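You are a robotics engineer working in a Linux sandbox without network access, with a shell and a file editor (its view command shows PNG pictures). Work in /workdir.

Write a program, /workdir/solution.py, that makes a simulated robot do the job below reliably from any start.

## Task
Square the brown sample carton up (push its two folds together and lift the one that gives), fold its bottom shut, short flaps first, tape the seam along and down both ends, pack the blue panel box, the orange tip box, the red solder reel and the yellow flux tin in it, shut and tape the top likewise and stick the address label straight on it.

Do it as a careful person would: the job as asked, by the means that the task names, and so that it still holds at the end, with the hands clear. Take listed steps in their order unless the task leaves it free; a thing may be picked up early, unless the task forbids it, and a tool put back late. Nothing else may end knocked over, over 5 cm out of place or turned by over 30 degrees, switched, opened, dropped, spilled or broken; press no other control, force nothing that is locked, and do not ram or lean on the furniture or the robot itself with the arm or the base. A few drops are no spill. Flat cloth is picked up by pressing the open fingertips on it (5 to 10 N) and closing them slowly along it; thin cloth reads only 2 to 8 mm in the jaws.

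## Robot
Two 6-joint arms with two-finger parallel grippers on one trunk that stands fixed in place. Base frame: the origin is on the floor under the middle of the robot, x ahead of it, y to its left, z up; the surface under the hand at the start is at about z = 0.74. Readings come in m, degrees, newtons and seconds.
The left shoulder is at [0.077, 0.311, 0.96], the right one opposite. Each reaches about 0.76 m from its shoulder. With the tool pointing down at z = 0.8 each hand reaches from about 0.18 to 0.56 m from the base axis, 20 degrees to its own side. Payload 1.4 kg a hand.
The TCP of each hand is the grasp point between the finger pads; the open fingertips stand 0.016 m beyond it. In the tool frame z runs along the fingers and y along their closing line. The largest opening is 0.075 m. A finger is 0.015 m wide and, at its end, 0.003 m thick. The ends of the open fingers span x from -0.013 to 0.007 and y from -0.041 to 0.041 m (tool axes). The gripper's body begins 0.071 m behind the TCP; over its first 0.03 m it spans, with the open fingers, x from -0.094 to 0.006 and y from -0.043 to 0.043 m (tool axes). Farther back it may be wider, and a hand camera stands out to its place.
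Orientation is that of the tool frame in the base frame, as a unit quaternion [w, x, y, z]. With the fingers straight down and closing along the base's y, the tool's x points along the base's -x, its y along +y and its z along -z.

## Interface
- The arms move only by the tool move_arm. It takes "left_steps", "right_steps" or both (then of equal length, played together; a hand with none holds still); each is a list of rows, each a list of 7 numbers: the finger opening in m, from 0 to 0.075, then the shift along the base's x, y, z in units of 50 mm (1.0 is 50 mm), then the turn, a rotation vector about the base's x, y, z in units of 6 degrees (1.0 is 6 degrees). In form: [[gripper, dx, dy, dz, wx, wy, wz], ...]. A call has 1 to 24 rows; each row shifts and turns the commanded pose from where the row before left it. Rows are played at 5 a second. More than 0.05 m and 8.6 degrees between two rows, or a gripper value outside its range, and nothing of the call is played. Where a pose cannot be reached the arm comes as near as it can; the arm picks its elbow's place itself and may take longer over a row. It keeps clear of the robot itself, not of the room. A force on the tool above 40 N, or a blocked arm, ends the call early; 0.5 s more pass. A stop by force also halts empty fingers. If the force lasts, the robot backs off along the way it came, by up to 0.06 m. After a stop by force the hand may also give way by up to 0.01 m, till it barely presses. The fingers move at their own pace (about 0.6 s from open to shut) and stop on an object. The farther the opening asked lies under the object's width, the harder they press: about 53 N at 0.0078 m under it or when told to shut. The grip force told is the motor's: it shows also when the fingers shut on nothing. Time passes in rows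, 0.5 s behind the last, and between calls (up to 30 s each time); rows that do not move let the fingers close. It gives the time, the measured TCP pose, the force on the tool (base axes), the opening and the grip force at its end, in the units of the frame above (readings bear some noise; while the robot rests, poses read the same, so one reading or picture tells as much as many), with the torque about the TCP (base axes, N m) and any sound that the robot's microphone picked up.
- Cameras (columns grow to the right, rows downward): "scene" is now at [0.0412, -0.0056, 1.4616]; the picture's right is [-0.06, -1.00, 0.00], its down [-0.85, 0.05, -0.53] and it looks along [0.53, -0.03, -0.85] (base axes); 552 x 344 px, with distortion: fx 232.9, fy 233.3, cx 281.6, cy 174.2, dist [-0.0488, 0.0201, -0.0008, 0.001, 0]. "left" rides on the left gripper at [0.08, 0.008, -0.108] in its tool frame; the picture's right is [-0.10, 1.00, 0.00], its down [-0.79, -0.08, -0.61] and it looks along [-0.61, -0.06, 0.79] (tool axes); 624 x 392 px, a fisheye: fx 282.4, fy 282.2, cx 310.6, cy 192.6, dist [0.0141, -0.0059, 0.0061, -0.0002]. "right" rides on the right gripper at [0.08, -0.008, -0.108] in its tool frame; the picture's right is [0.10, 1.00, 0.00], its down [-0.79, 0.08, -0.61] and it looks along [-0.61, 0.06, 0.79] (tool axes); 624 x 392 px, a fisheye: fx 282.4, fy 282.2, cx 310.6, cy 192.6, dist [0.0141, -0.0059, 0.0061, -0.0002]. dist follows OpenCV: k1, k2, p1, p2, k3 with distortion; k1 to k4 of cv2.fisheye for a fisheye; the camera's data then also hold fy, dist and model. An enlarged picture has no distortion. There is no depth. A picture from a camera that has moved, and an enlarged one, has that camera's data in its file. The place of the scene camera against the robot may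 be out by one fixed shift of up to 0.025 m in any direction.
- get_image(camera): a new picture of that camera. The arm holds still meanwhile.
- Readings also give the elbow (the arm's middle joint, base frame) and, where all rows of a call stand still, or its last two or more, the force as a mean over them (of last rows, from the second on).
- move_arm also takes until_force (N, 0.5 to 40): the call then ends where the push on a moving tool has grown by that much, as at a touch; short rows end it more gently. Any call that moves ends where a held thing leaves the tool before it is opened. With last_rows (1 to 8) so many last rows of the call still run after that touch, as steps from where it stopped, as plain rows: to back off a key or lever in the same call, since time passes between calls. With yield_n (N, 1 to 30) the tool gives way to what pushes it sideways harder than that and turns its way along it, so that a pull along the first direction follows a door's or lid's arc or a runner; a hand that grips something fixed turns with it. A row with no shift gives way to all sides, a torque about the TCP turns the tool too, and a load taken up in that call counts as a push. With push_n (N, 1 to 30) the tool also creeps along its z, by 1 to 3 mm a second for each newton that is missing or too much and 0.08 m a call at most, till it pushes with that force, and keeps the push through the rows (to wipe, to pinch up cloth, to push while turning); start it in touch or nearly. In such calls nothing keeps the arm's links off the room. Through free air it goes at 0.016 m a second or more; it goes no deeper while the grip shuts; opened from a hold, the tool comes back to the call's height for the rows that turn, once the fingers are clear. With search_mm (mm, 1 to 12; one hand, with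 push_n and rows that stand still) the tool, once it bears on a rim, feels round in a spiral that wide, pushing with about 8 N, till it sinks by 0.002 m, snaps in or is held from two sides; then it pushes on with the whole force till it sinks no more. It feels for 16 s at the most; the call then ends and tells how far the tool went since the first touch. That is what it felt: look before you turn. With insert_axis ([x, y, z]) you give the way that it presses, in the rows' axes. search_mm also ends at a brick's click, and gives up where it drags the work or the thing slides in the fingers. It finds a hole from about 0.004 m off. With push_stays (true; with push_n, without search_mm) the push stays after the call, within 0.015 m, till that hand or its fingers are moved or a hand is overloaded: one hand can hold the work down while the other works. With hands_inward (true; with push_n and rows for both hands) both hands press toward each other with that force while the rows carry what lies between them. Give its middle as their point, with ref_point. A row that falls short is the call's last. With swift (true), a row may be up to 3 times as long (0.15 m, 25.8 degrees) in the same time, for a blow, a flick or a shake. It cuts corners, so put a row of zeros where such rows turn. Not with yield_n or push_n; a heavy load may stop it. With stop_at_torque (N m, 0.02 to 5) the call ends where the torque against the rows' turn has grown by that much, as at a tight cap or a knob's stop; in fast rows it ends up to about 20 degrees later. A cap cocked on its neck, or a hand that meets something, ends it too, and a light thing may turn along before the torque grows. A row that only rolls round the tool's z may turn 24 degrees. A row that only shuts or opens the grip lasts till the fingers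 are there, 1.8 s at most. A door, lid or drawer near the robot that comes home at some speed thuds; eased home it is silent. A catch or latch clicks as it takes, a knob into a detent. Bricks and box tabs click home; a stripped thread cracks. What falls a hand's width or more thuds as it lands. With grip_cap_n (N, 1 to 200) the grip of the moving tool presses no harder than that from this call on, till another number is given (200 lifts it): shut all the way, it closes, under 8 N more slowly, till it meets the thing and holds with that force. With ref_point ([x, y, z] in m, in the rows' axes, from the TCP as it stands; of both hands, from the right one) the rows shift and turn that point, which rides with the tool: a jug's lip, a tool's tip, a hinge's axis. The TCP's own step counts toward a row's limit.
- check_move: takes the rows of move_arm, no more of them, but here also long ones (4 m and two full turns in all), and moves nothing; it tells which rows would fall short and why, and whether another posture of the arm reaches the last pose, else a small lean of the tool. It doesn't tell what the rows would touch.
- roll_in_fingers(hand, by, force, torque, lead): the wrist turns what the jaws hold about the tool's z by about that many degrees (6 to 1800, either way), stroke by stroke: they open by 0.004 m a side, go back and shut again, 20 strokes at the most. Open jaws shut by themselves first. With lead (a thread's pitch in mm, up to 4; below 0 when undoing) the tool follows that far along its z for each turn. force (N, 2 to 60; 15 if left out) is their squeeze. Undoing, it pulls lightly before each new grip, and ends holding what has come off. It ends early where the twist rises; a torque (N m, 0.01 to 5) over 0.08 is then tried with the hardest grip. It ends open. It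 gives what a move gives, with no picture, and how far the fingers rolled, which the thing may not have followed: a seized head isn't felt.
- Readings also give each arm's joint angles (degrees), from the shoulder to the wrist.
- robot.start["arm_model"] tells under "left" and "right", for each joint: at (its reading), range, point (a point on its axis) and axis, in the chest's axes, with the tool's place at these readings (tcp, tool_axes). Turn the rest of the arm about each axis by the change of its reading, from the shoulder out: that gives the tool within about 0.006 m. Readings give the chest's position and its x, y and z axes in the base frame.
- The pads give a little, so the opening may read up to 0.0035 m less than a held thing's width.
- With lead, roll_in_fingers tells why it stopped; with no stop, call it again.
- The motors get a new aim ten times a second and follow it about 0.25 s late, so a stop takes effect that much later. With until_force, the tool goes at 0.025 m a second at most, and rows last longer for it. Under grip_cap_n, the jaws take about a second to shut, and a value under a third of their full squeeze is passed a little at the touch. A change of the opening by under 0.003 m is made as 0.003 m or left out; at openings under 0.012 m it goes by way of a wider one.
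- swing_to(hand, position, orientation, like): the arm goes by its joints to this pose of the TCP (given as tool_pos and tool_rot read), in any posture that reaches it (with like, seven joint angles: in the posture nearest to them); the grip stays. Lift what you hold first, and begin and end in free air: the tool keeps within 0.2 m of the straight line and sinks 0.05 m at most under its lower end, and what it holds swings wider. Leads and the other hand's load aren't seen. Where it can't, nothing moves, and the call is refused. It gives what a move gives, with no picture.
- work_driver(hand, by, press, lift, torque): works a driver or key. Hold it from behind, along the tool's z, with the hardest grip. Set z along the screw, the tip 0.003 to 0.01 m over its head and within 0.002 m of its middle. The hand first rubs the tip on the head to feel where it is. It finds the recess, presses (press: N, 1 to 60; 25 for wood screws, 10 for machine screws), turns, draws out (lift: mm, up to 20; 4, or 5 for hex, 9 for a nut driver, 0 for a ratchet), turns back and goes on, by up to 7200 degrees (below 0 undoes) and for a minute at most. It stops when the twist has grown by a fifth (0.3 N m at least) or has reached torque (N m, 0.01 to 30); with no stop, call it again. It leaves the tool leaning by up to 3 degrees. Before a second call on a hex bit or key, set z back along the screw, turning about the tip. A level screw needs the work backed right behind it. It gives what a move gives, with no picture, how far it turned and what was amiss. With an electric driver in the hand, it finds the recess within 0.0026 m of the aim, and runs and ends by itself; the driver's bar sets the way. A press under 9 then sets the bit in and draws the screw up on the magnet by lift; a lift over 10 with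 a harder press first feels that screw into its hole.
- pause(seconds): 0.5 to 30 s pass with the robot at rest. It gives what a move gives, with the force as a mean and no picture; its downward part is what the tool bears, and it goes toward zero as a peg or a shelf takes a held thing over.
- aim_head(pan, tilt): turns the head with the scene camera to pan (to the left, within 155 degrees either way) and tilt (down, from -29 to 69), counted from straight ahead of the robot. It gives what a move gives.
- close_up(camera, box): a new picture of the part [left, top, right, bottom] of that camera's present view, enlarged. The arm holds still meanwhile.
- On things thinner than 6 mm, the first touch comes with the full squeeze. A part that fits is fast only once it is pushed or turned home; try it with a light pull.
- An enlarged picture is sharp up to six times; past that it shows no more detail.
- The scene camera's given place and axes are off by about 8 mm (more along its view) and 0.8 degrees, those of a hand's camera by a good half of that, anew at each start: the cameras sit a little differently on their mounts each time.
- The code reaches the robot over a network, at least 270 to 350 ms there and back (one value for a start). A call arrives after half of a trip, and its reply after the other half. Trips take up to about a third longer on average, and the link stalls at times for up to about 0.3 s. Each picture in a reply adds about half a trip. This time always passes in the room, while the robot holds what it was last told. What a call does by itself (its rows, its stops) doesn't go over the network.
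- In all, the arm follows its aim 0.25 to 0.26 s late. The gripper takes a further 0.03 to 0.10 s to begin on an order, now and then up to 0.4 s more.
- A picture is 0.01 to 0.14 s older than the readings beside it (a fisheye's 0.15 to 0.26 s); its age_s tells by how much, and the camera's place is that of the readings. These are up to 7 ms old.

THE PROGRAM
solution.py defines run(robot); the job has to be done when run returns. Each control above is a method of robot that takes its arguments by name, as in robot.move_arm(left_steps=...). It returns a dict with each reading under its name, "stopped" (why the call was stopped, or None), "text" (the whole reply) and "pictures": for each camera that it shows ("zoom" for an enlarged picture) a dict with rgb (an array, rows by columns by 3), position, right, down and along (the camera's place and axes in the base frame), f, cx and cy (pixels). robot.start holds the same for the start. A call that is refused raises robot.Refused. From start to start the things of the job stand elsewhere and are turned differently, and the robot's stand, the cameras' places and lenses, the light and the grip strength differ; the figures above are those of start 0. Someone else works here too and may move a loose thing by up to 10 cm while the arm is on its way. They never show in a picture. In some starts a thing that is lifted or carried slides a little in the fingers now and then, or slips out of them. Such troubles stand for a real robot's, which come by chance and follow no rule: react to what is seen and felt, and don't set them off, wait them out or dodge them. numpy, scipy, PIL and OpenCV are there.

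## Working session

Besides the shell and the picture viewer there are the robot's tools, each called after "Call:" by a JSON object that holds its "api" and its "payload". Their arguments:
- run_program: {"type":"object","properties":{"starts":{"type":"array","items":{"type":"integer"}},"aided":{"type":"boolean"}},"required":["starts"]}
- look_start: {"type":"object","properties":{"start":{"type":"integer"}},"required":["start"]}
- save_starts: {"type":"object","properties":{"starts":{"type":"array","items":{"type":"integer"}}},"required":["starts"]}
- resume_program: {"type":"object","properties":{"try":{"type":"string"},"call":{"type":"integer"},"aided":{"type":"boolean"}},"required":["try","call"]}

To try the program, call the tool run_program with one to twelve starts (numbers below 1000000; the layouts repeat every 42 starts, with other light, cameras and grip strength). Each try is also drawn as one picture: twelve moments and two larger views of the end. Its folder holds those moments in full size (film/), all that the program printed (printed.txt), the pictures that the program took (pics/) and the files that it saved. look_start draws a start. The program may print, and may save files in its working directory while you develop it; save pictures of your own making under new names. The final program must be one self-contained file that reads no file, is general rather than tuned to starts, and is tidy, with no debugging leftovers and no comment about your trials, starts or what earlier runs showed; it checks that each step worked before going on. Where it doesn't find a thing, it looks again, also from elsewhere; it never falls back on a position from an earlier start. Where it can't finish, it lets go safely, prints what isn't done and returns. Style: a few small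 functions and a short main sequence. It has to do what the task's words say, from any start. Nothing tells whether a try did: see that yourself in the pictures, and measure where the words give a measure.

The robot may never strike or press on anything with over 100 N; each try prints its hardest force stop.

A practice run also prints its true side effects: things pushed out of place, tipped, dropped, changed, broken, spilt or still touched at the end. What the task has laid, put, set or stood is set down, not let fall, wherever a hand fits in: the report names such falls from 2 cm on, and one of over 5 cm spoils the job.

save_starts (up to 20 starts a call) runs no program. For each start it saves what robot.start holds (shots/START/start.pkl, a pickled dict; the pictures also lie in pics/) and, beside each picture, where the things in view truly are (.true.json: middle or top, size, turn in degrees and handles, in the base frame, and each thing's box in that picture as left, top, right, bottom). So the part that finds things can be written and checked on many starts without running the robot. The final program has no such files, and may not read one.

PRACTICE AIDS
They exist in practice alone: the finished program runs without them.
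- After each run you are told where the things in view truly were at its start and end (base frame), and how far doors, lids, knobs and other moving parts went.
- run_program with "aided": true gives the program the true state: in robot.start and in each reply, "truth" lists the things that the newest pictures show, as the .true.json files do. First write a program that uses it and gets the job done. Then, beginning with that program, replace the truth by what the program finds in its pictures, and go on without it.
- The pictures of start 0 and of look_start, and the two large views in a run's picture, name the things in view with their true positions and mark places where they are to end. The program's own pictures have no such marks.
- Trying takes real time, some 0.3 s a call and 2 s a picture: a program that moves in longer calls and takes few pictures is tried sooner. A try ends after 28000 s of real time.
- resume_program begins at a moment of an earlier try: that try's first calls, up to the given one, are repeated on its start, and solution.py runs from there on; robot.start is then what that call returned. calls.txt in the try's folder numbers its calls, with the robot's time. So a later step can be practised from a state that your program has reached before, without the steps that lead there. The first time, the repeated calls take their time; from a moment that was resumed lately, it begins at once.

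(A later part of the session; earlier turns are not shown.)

View /workdir/view/t.png

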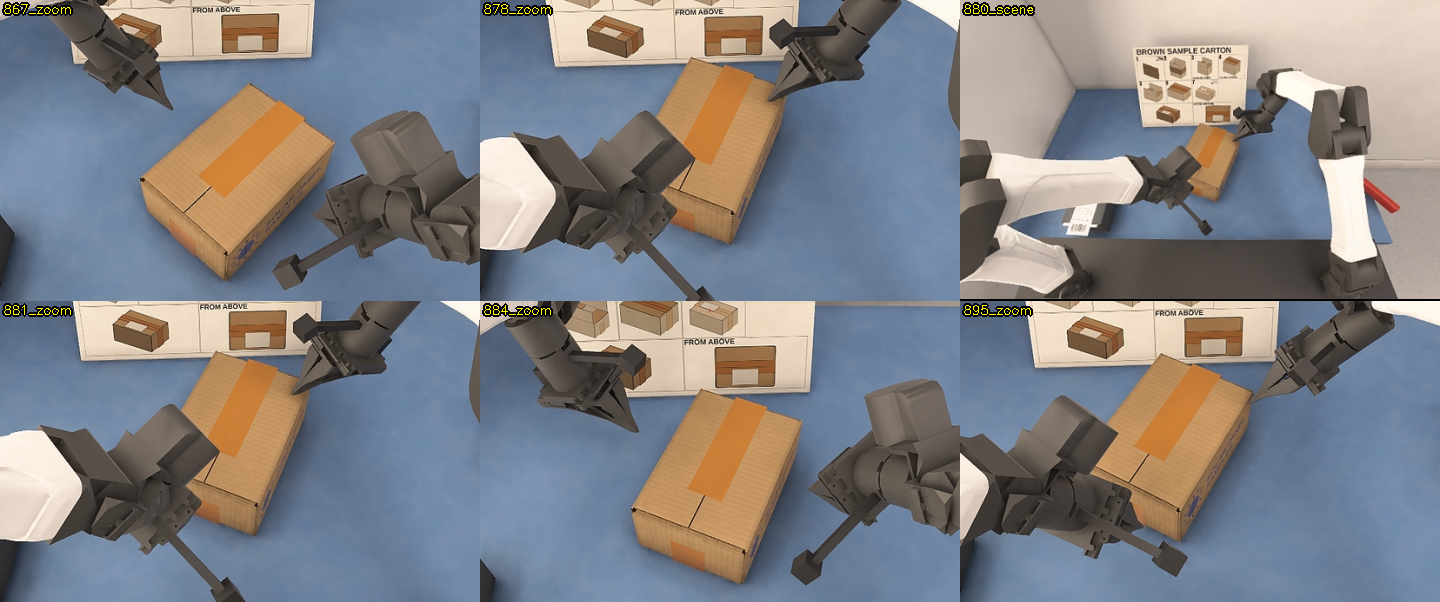

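```bash
cd /workdir; ls; wc -l src/*.py; cat src/e_bench.py
```

```text
__pycache__
dev
log.txt
pics
runs
shots
solution.py
src
start0
view
   284 src/a_geom.py
   219 src/b_arms.py
   172 src/c_see.py
   186 src/d_things.py
   204 src/e_bench.py
   173 src/f_square.py
   170 src/g_carry.py
   107 src/h_flaps.py
   175 src/i_gun.py
   136 src/j_tape.py
   160 src/k_pack.py
   179 src/l_label.py
    52 src/m_main.py
  2217 total


PARKED = {hand: Aim(vec(.25, .4 * s, .99), leaning(heading(-160 * s))) for hand, s in SIDE.items()}


class Bench:
    """What is known of the table and the things on it."""

    def __init__(self, arms):
        self.arms = arms
        self.fix = np.zeros(6)
        self.kinds = {GUN: Gun(), CARTON: Flat(), FEEDER: Feeder(), **ITEMS}
        self.spots = {}
        self.gun_home = self.gun_rest = None            # where it belongs, and where it waits between the strips
        self.drawings = []                              # the brown patches on the board
        self.furniture = [Box(vec(.5, 0, .72), vec(.5, 1, .1)), Box(vec(.85, 0, .9), vec(.25, .35, .15)),
                          Box(vec(.5, .75, 1), vec(1, .2, 1))]
        self.park()
        arms.call('aim_head', pan=0, tilt=55)
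        self.tables = {camera: table_colour(self.picture('get_image', camera=camera)) for camera in ('scene', *SIDE)}
        self.wide()

    def picture(self, name, **arguments):
        return next(iter(self.arms.call(name, **arguments)['pictures'].values()))

    def wide(self):
        self.whole = View(self.picture('get_image', camera='scene'), self.tables['scene'], self.fix)
        return self.whole

    def close(self, point, half):
        """An enlarged view that reaches `half` above and below the point."""
        size = self.whole.colour.shape[::-1]
        half = vec(1.4, 1) * half * self.whole.matrix[0, 0] / ((point - self.whole.origin) @ self.whole.axes[:, 2])
        middle = np.clip(self.whole.project(point), half, size - half)
        box = [int(edge) for edge in (*(middle - half), *(middle + half))]
        self.detail = View(self.picture('close_up', camera='scene', box=box), self.tables['scene'], self.fix)
        return self.detail

    def from_hand(self, hand):
        return View(self.picture('get_image', camera=hand), self.tables[hand])

    def things(self, *but):
        return [box for name, spot in self.spots.items() if name not in but for box in self.kinds[name].boxes(spot)]

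    def obstacles(self, *but):
        return self.furniture + self.things(*but)

    def go(self, stage, *but):
        """Takes the hands through free air to their aims; an idle hand that is in the way is parked first."""
        def apart(hand):
            return arms.apart(hand, joints(hand, stage[hand]), stage[hand].grip)

        arms, obstacles = self.arms, self.obstacles(*but)
        idle = set(SIDE) - set(arms.load)
        for hand in sorted(stage, key=apart, reverse=True):
            if OTHER[hand] in idle and (apart(hand) < .04 or arms.plan(hand, stage[hand], obstacles) is None):
                arms.travel(OTHER[hand], PARKED[OTHER[hand]], obstacles)
            arms.travel(hand, stage[hand], obstacles)
            idle.discard(hand)

    def park(self, *hands):
        self.go({hand: PARKED[hand] for hand in hands or set(SIDE) - set(self.arms.load)})

    def calibrate(self):
        """Corrects the scene camera's pose by where it sees the fingertips."""
        sightings = []
        for pair in (((.28, .12, .86), (.5, -.1, .86)), ((.5, .1, .86), (.28, -.12, .86)),
                     ((.38, .05, .86), (.44, -.28, .86)), ((.38, .07, .97), (.38, -.07, .97)),
                     ((.5, .2, .89), (.38, -.03, .86))):
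            self.go({hand: Aim(vec(*point), leaning(-X, 15, -SIDE[hand] * Y, 35)) for hand, point in zip(SIDE, pair)})
            view = self.close(np.mean(pair, 0), .18)
            for hand, s in SIDE.items():
                tcp, axes = self.arms.pose(hand)
                sightings.append((view, tcp + vec(.002, .007 * s, 0), axes))     # a leaning hand droops
        self.fix, agreeing = camera_fix(sightings)
        self.park()
        if agreeing < 6:
            raise Trouble('the scene camera does not see the fingertips')

    def survey(self):
        """Finds the table's edges, the board at its back with its drawings, the wall beside it, and all things."""
        view = self.wide()
        top = view.blobs('table', TABLE)[0]
        (self.near, self.right), (self.far, self.left) = np.percentile(top[:, :2], (.2, 99.8), axis=0)
        self.near += .005
        guesses = list(product(self.far - np.arange(.14, .3, .03), np.arange(-.3, .31, .05), (-15, 0, 15)))
        board = Spot(*view.fit(board_looks, guesses, np.diag([.002, .002, .5])))
        self.furniture = [Box(vec(self.near + .35, 0, TABLE - .1), vec(.36, 1, .1)),
                          leaning_board(board.shifted(-.012), .08, .222, .16), Box(vec(.5, self.left + .22, 1), vec(1, .2, 1))]
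        patches = view.blobs('card tape orange', TABLE, [board.box((-.6, 0), (-1, 1), (0, 0)).corners()])
        self.drawings = [1.2 * patch - .2 * patch.mean(0) for patch in patches]
        for name in self.kinds:
            self.find(name)

    def hiding(self, name):
        """The outlines of what else is known to stand about."""
        board = self.drawings if name in (CARTON, GUN) else [self.furniture[1].corners()]
        return board + [TRUNK[0].corners()] * (name != CARTON) + [
            solid for other, spot in self.spots.items() if other != name and self.kinds[other].size[2] > .01
            for _, solids in self.kinds[other].looks(spot) for solid in solids]

    def patches(self, name, view):
        """The places on the table where the view shows the thing's colour."""
        kind = self.kinds[name]
        middles = [np.median(patch, 0) for patch in view.blobs(kind.colour, TABLE + .7 * kind.size[2], self.hiding(name))]
        return [Spot(x, y, 0) for x, y, _ in middles if self.near < x < self.far - .08 and self.right < y < self.left][:4]

    def match(self, name, view, guesses):
        """The spot near one of the guesses where the view shows this thing, or None."""
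        kind, hiding = self.kinds[name], [] if view.fisheye else self.hiding(name)
        guesses = guesses + [guess._replace(bend=bend) for guess in guesses for bend in kind.bends]
        moves = [(.002, 0, 0, 0), (0, .002, 0, 0), *[(0, 0, .2 / kind.size[0], 0)] * bool(kind.period),
                 *[(0, 0, 0, 2), (*.005 * heading(guesses[0].yaw)[:2], 0, 2)] * bool(kind.bends)]

        def spot_of(values):
            return Spot(*values[:3], np.clip(values[3], min(kind.bends, default=0), max(kind.bends, default=0)))

        spot = spot_of(view.fit(lambda values: kind.looks(spot_of(values)), guesses, np.array(moves), hiding))
        shares = [[view.share(solids, colours, hiding) for colours in (own, 'table')]
                  for own, solids in kind.looks(spot) if kind.colour in own]
        if view.fisheye:                                # seen from low down, shiny things mirror the table
            return spot if all(own > .15 for own, _ in shares) else None
        return spot if all(own > .2 and own > 2 * table for own, table in shares) and self.misfit(name, spot) < .25 else None

    def misfit(self, name, spot):
        """How badly the last enlarged view agrees with the thing's standing at this spot."""
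        return self.detail.misfit(self.kinds[name].looks(spot), self.hiding(name) + [self.furniture[1].corners()])

    def search(self, name, view):
        """Where the thing is in this view, however it is turned, or None."""
        last = self.spots.get(name, Spot(0, 0, -90))
        most = 30 if name == CARTON and name in self.spots else self.kinds[name].period // 2
        offsets = (-.037, .09) if name == GUN else (0,)         # its patches are the hub and the handle
        guesses = [Spot(place.x, place.y, last.yaw + turn, last.bend).shifted(offset)
                   for place in self.patches(name, view) for turn in range(-most, most + 1, 15) for offset in offsets]
        return self.match(name, view, guesses) if guesses else None

    def close_on(self, name, spot):
        size = self.kinds[name].size
        return self.close(spot.at(z=size[2] / 2), .06 + .45 * max(size))

    def sightings(self, name):
        """Tries where the thing was, then all over the table, then again with the arms out of the way."""
        if name in self.spots:
            yield self.match(name, self.close_on(name, self.spots[name]), [self.spots[name]])
            self.wide()
        for _ in range(2):
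            for place in self.patches(name, self.whole):
                yield self.search(name, self.close_on(name, place))
            self.park()
            self.wide()

    def find(self, name):
        spot = next(filter(None, self.sightings(name)), None)
        if spot is None:
            raise Trouble('the %s is nowhere to be seen' % name)
        self.spots[name] = spot
        return spot

    def stayed(self, name, spot):
        """Whether the thing is still at the spot, as far as the hands let that be seen."""
        seen = self.find(name)
        if .012 < seen.apart(spot) < .4 * self.kinds[name].size[0] and self.misfit(name, spot) < self.misfit(name, seen) + .01:
            self.spots[name] = spot
        return self.spots[name].apart(spot) <= .012

    def approach(self, name, plan):
        """Goes to the first stage of plan(spot), afresh if the thing has moved by then. Returns the other stages."""
        for _ in range(4):
            spot = self.spots[name]
            stages = plan(spot)
            self.go(stages[0])
            if self.stayed(name, spot):
                self.go({hand: aim for hand, aim in stages[0].items() if self.arms.aim[hand] is not aim})
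                return stages[1:]
        raise Trouble('the %s does not stay in one place' % name)

    def holds(self, spot):
        """Whether the spot is well on the table."""
        return self.near + .06 < spot.x and self.right + .05 < spot.y < self.left - .06

    def room(self, points, *but):
        """How far the points are from the nearest thing."""
        balls = np.c_[points, np.zeros(len(points))]
        return min(box.gap(balls).min() for box in self.furniture[1:] + self.things(*but))


def drag(bench, name, top, shift, press):
    """A fingertip presses on the thing's own point `top`, and slides the thing along the table."""
    def plan(spot):
        def way(hand, lean, turn):
            out = outward(hand, spot.at())
            aim = touching(spot.at(*top), leaning(spin(2, turn) @ -out, 0, out, lean), -Z)
            return [aim.moved(.05 * Z), aim.moved(.012 * Z), aim.pressing(-press * Z),
                    aim.moved(shift).pressing(-press * Z, .6 * press * unit(shift)),
                    aim.moved(shift).pressing(-press / 3 * Z), aim.moved(shift + .05 * Z)]
        return either(way, bench.obstacles(name), (15, 30, 42, 54, 66), (0, 45, -45))[0]

    near, *stages = bench.approach(name, plan)
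    bench.arms.follow(near, within=.003)
    bench.arms.stroke(*stages)
    x, y, *rest = bench.spots[name]
    bench.spots[name] = Spot(x + shift[0], y + shift[1], *rest)
    bench.find(name)
```

```bash
cd /workdir; cat src/g_carry.py src/h_flaps.py
```

```text
# ---------------------------------------------------------------- moving the squared carton

LYING = Item('card tape', (LENGTH, .175, WIDTH), 180)   # on its side, with the bottom shut


def work_spot(bench, yaw):
    """A place that suits both arms, and where the carton has room to turn."""
    def score(spot):
        return min(bench.room(spot.at(z=.02)[None], CARTON), .19) - .25 * norm(spot.at() - vec(.39, -.02, TABLE))
    return max((Spot(x, y, yaw) for x in np.arange(max(.3, bench.near + .105), .52, .01)
                for y in np.arange(-.12, .12, .01)), key=score)


def pinched(bench, path, half, force):
    """Stages that carry the carton between two fingertips.

    path lists their middle, the way from left to right, and how far the hands are swung about it.
    """
    def way(hand, lean, tilt, roll):
        def aim(middle, azimuth, swing=0., off=0.):
            inward, away = SIDE[hand] * heading(azimuth), heading(azimuth + 90)
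            axes = rot(np.cross(away, Z), tilt + swing) @ leaning(heading(180 + SIDE[hand] * roll), 0, inward, lean)
            return touching(middle - (half + off) * inward, axes, inward).pressing(force * inward * (off == 0))
        return [aim(*path[0], off=.04).moved(.03 * Z), aim(*path[0], off=.012), *(aim(*place) for place in path),
                aim(*path[-1], off=.012), aim(*path[-1], off=.04).moved(.03 * Z)]
    return together(way, bench.obstacles(CARTON), (30, 24), (0, 15, -15, 30, -30, 45, -45), (50, 42, 65))


def carry(bench, plan):
    arms = bench.arms
    near, *path, off, above = bench.approach(CARTON, lambda spot: plan(spot)[0])
    arms.follow(near)
    if arms.stroke(*path):
        arms.follow(path[-1], limit=5, tries=4)         # the soft arms trail behind a heavy carton
        arms.lead = {hand: np.zeros(6) for hand in SIDE}
        arms.stroke(off, above)


def tip_over(bench):
    """Lifts the carton by its end walls, swings its taped bottom away by a quarter turn, and sets it down."""
    def plan(spot):
        start, end = spot.at(0, -.045, .113), goal.at(0, .025, .123)
        path = [(start + part * (end - start) + rise * (TABLE + .182 - start[2]) * Z,
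                 spot.yaw + part * (goal.yaw - spot.yaw), swing)
                for part, rise, swing in ((0, 0, 30), (0, .5, 18), (.2, 1, 0), (.6, 1, -15), (1, .9, -30), (1, .4, -30), (1, 0, -30))]
        return pinched(bench, path, LENGTH / 2, 11)

    standing, goal = bench.kinds[CARTON], work_spot(bench, -90)
    for _ in range(3):
        bring(bench, -90, .03)
        carry(bench, plan)
        bench.kinds[CARTON], bench.spots[CARTON] = LYING, goal
        spot = bench.find(CARTON)
        if bench.detail.share([spot.box((-.1, .1), (.01, .075), (WIDTH, WIDTH)).corners()], 'card tape') < .95:
            return                                      # the printed wall is uppermost
        bench.kinds[CARTON], bench.spots[CARTON] = standing, spot._replace(bend=90)
    raise Trouble('the carton does not tip over')


def stand_up(bench, kind=Sleeve(), bend=90):
    """Scoops up the near upper flap, carries the carton by it, and tips it over its far lower edge at the work spot."""
    def plan(spot):
        def way(hand, first, skew, last, offset):
            def aim(pitch, slope, width=0., part=0., lift=0.):
                bent = (slope - pitch) * (width == 0) + 4 * part * (width > 0)
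                body = spot.toward(goal, part).axes @ spin(0, -pitch)
                foot = (1 - part) * spot.at(lean, (kind.rim + FLAP) / 2, lift) + part * goal.at(0, -WIDTH / 2, lift)
                axes = body @ spin(0, pitch - slope) @ spin(2, -SIDE[hand] * skew) @ frame(Y, -SIDE[hand] * X)
                edge = foot + body @ vec(-SIDE[hand] * offset, -kind.rim - FLAP * cos(bent), .155 + FLAP * sin(bent))
                return Aim(edge, axes, width, vec(0, -SIDE[hand] * width / 2 * (1 - part), -.022))

            start = aim(0, first, .062).opened(.075)
            scoop = [aim(part * first, first, width) for part, width in ((.2, .06), (.5, .04), (.75, .022), (.85, 0))]
            carried = [aim(slope - 4, slope, 0, part, .014) for part, slope in np.linspace((0, first), (1, last), 6)]
            return [start.moved(-.07 * start.axes[:, 2]), start, *scoop, aim(first - 19, first), *carried,
                    aim(last - 6, last, 0, 1), aim(last, last, .014, 1), aim(90, last, .035, 1)]
        lean = .153 * cos(spot.bend) * (bend == 90)
        return either(way, bench.obstacles(CARTON), (20, 30, 40, 50), (20, 30, 10), (84, 78, 72), (0, .04))[0]

    arms, goal = bench.arms, work_spot(bench, -90)
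    for _ in range(4):
        bench.park()
        if isinstance(bench.kinds[CARTON], Tube) and bench.spots[CARTON].bend < 72:
            square_up(bench)
            bench.park()
        stages = bench.approach(CARTON, plan)
        hand, = stages[0]
        arms.follow(stages[0])
        arms.glide(*stages[1:5], step=.008)
        arms.wait(.5)
        if arms.width(hand) > .001 and arms.glide(*stages[5:], step=.01):
            bench.kinds[CARTON], bench.spots[CARTON] = kind, goal._replace(bend=bend)
        arms.let_go(hand, .04)
        bench.find(CARTON)
        if bench.kinds[CARTON] is kind:
            return
    raise Trouble('the carton cannot be stood up')


def turn_over(bench):
    tip_over(bench)
    stand_up(bench, Standing(UPRIGHT, 'short'), 0)


def shear(bench, spot):
    """How far the sleeve's walls are from square, by the upper edges of its ends and the foot of its near wall."""
    view, short, across = bench.detail, heading(spot.yaw + spot.bend), heading(spot.yaw + spot.bend - 90)
    ends = [view.edge_turn('card tape', spot.at(s * .114, 0, .246), .07 * short, s * across)
            for s in (1, -1) if s * (view.origin - spot.at()) @ across < .095]
    near = -np.sign(short[0])
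    foot = view.edge_turn('card tape', spot.at() + near * WIDTH / 2 * short, .1 * spot.axes[:, 0], near * spot.axes[:, 1])
    return spot.bend - 90 + np.mean([turn for turn in ends if turn is not None] or [0]) - (foot or 0)


def true_up(bench):
    """Open jaws astride the two sharper corners press them together, under the camera, till the walls are square."""
    def plan(spot):
        def way(hand, flip, lean):
            wall = -SIDE[hand] * spot.axes[:, 0], -SIDE[hand] * sense * heading(spot.yaw + spot.bend)
            corner, out = spot.at(z=.22) + (LENGTH * wall[0] + WIDTH * wall[1]) / 2, unit(wall[0] + wall[1])
            aim = Aim(corner, leaning(flip * out, 0, outward(hand, corner), lean), .04)
            return [aim.moved(.012 * out + .06 * Z), aim.moved(.012 * out), aim.moved(-.035 * out)]
        return together(way, bench.obstacles(CARTON), (1, -1), (30, 20, 40))[0]

    arms = bench.arms
    for _ in range(4):
        off = shear(bench, bench.find(CARTON))
        if abs(off) < 2.3:
            return
        sense = -np.sign(off)
        stage, _ = bench.approach(CARTON, plan)
        arms.follow(stage)
        inward, step, spot = unit(stage['right'].point - stage['left'].point), .012, bench.spots[CARTON]
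        for _ in range(25):
            stage = {hand: aim.moved(SIDE[hand] * step * inward) for hand, aim in stage.items()}
            spot = arms.glide(stage, step=.005) and bench.match(CARTON, bench.close_on(CARTON, spot), [spot])
            if not spot or (off := -sense * shear(bench, spot)) < 1:
                break
            step = np.clip(.0007 * off, .0015, .006)
        arms.glide(*({hand: aim.moved(-SIDE[hand] * .02 * inward + rise * Z) for hand, aim in stage.items()} for rise in (0, .07)))
    raise Trouble('the carton does not stay square')


def bring(bench, yaw, within=.018):
    """Slides and turns the standing carton to the work spot, at this yaw."""
    force = 6 if isinstance(bench.kinds[CARTON], Sleeve) else 9
    for _ in range(7):
        goal = work_spot(bench, yaw)
        if bench.spots[CARTON].apart(goal) < within:
            return

        def stroke(spot):
            sense = np.sign(goal.yaw - spot.yaw)
            azimuth = wrap(spot.yaw + 88 + 8 * sense, 90) - 88 - 8 * sense
            turn = np.clip(goal.yaw - spot.yaw, -138 - azimuth, -36 - azimuth)
            return azimuth, goal._replace(yaw=spot.yaw + turn, bend=spot.bend)

        def plan(spot):
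            azimuth, end = stroke(spot)
            places = [spot.toward(end, part) for part in np.linspace(0, 1, 7)]
            path = [(place.at(z=bench.kinds[CARTON].rim - .025 + .004 * (place is not places[0])),
                     azimuth + place.yaw - spot.yaw) for place in places]
            return pinched(bench, path, LENGTH / 2 if abs(sin(azimuth - spot.yaw)) < .5 else WIDTH / 2, force)

        carry(bench, plan)
        bench.spots[CARTON] = stroke(bench.spots[CARTON])[1]
        bench.find(CARTON)
    raise Trouble('the carton does not come to its place')


# ---------------------------------------------------------------- folding the flaps

def facing(spot, hand):
    """The spot, turned by right angles till its x points to this hand's side."""
    return spot._replace(yaw=90 * SIDE[hand] + wrap(spot.yaw, 90))


def balanced(bench, stages):
    """The empty sleeve slides toward the flap that gives more easily, so the finger there goes lower, and the other higher."""
    def seen():
        view = bench.close_on(CARTON, spot)
        return view.fit(lambda shift: [(Sleeve.colour, [near_wall + shift * Y])], [[0]], np.array([[.002]]))[0]

    spot = bench.spots[CARTON]
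    near_wall = spot.box((-LENGTH / 2, LENGTH / 2), (-WIDTH / 2, -WIDTH / 2), (0, .2)).corners()
    yield from stages[:3]
    centred = seen()
    for stage in stages[3:]:
        lever = stage['left'].point[2] - TABLE - Sleeve.rim
        slide = np.clip(seen() - centred, -.01, .01) * lever / .05 if lever > .01 else 0
        yield {hand: aim.moved(-(1.5 * SIDE[hand] * slide + .5 * abs(slide)) * Z) for hand, aim in stage.items()}


def fold(bench, yaw, plan):
    """Folds two opposite flaps at once, so that the carton stays put, and holds them till their creases have set."""
    arms, empty = bench.arms, isinstance(bench.kinds[CARTON], Sleeve)
    for _ in range(3):
        if empty:                                       # pushed at its ends, it folds flat unless it is square
            bring(bench, yaw, .05)
            true_up(bench)
        else:
            bring(bench, yaw, .018 if bench.spots[CARTON].bend > -15 else .08)
        *stages, last = bench.approach(CARTON, plan)
        done = all(arms.follow(stage, within=.006, tries=4, limit=16, most=.03)
                   for stage in (balanced(bench, stages) if empty else stages)) and arms.follow(last, limit=11, most=.012)
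        arms.wait(20 if done else .5)
        arms.withdraw(*SIDE, back=.11)
        if done:
            return
        bench.find(CARTON)
    raise Trouble('the flaps do not fold')


def splay(bench):
    """Bends the short flaps outward, to make room for the grippers."""
    def plan(spot):
        def way(hand, turn, tilt):
            def aim(angle, off=0.):
                flap = side.axes @ spin(1, angle)
                point = side.at(.112, 0, UPRIGHT) + flap @ vec(-.002 - off, 0, .055)
                return touching(point, leaning(heading(side.yaw + SIDE[hand] * turn), tilt), flap[:, 0])
            side = facing(spot, hand)
            return [aim(0, .025).moved(.05 * Z), aim(0, .025), *map(aim, range(0, 81, 10))]
        return together(way, bench.obstacles(CARTON), (0, 12, 24), (20, 28))[0]

    fold(bench, -90, plan)
    bench.spots[CARTON] = bench.spots[CARTON]._replace(bend=-45)
    bench.find(CARTON)


def fold_short(bench):
    """Folds the short flaps far in, so that they spring back to about level."""
    def plan(spot):
        def way(hand, turn):
            def aim(angle, off=0.):
                flap, radius = side.axes @ spin(1, -angle), np.interp(angle, (15, 75, 110), (.054, .05, .058))
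                point = flap @ vec(.002 + off, 0, radius) if angle > 0 else FLAP * flap[:, 2] + side.axes @ vec(.002 + off, 0, -.021)
                axes = leaning(heading(side.yaw + SIDE[hand] * turn), min(42, 168 - angle))
                return touching(side.at(.112, 0, unfolded.rim) + point, axes, -flap[:, 0])
            side = facing(spot, hand)
            angles = [0, *range(10, 40, 5), *range(40, 151, 10)] if empty else range(-60 * (spot.bend < -15), 141, 10)
            return [aim(angles[0], .025).moved(.05 * Z), aim(angles[0], .025), *map(aim, angles)]
        return together(way, bench.obstacles(CARTON) + unfolded.boxes(spot)[-2:], (0, 12, 24))[0]

    unfolded = bench.kinds[CARTON]
    empty = isinstance(unfolded, Sleeve)
    for _ in range(3):
        fold(bench, -90, plan)
        spot = bench.spots[CARTON]
        bench.kinds[CARTON], bench.spots[CARTON] = Standing(unfolded.rim, 'long'), spot._replace(bend=0)
        with suppress(Trouble):
            if bench.misfit(CARTON, bench.find(CARTON)) < .1:
                return
        bench.kinds[CARTON], bench.spots[CARTON] = unfolded, bench.spots[CARTON]._replace(bend=90 * empty)
        bench.find(CARTON)
    raise Trouble('the short flaps do not stay folded')


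def fold_long(bench):
    """Each hand's upper finger folds a long flap; the lower one meets the wall, so that neither flap gets far ahead."""
    def plan(spot):
        def way(hand, tilt):
            def aim(gap, up, lean=54):
                axes = rot(out, -SIDE[hand] * tilt) @ leaning(SIDE[hand] * side.axes[:, 1], 0, -out, lean)
                return Aim(side.at(WIDTH / 2 + gap - .066 * cos(lean), 0, bench.kinds[CARTON].rim + up), axes, .066,
                           TIP + vec(-.003, .033 * np.sign(axes[2, 1]), 0))
            side = facing(spot, hand)
            out = side.axes[:, 0]
            return [aim(.07, .1), aim(.064, .053), *(aim(*place) for place in np.linspace((.039, .055), (.011, .049), 5)),
                    *(aim(.004, *place) for place in np.linspace((.044, 54), (.003, 42), 6)), aim(.004, .003, 42).pressing(-5 * Z)]
        return together(way, bench.obstacles(CARTON), (0, 15, -15, 30))[0]

    fold(bench, 0, plan)
    bench.spots[CARTON] = bench.spots[CARTON]._replace(bend=52)
    bench.find(CARTON)
```

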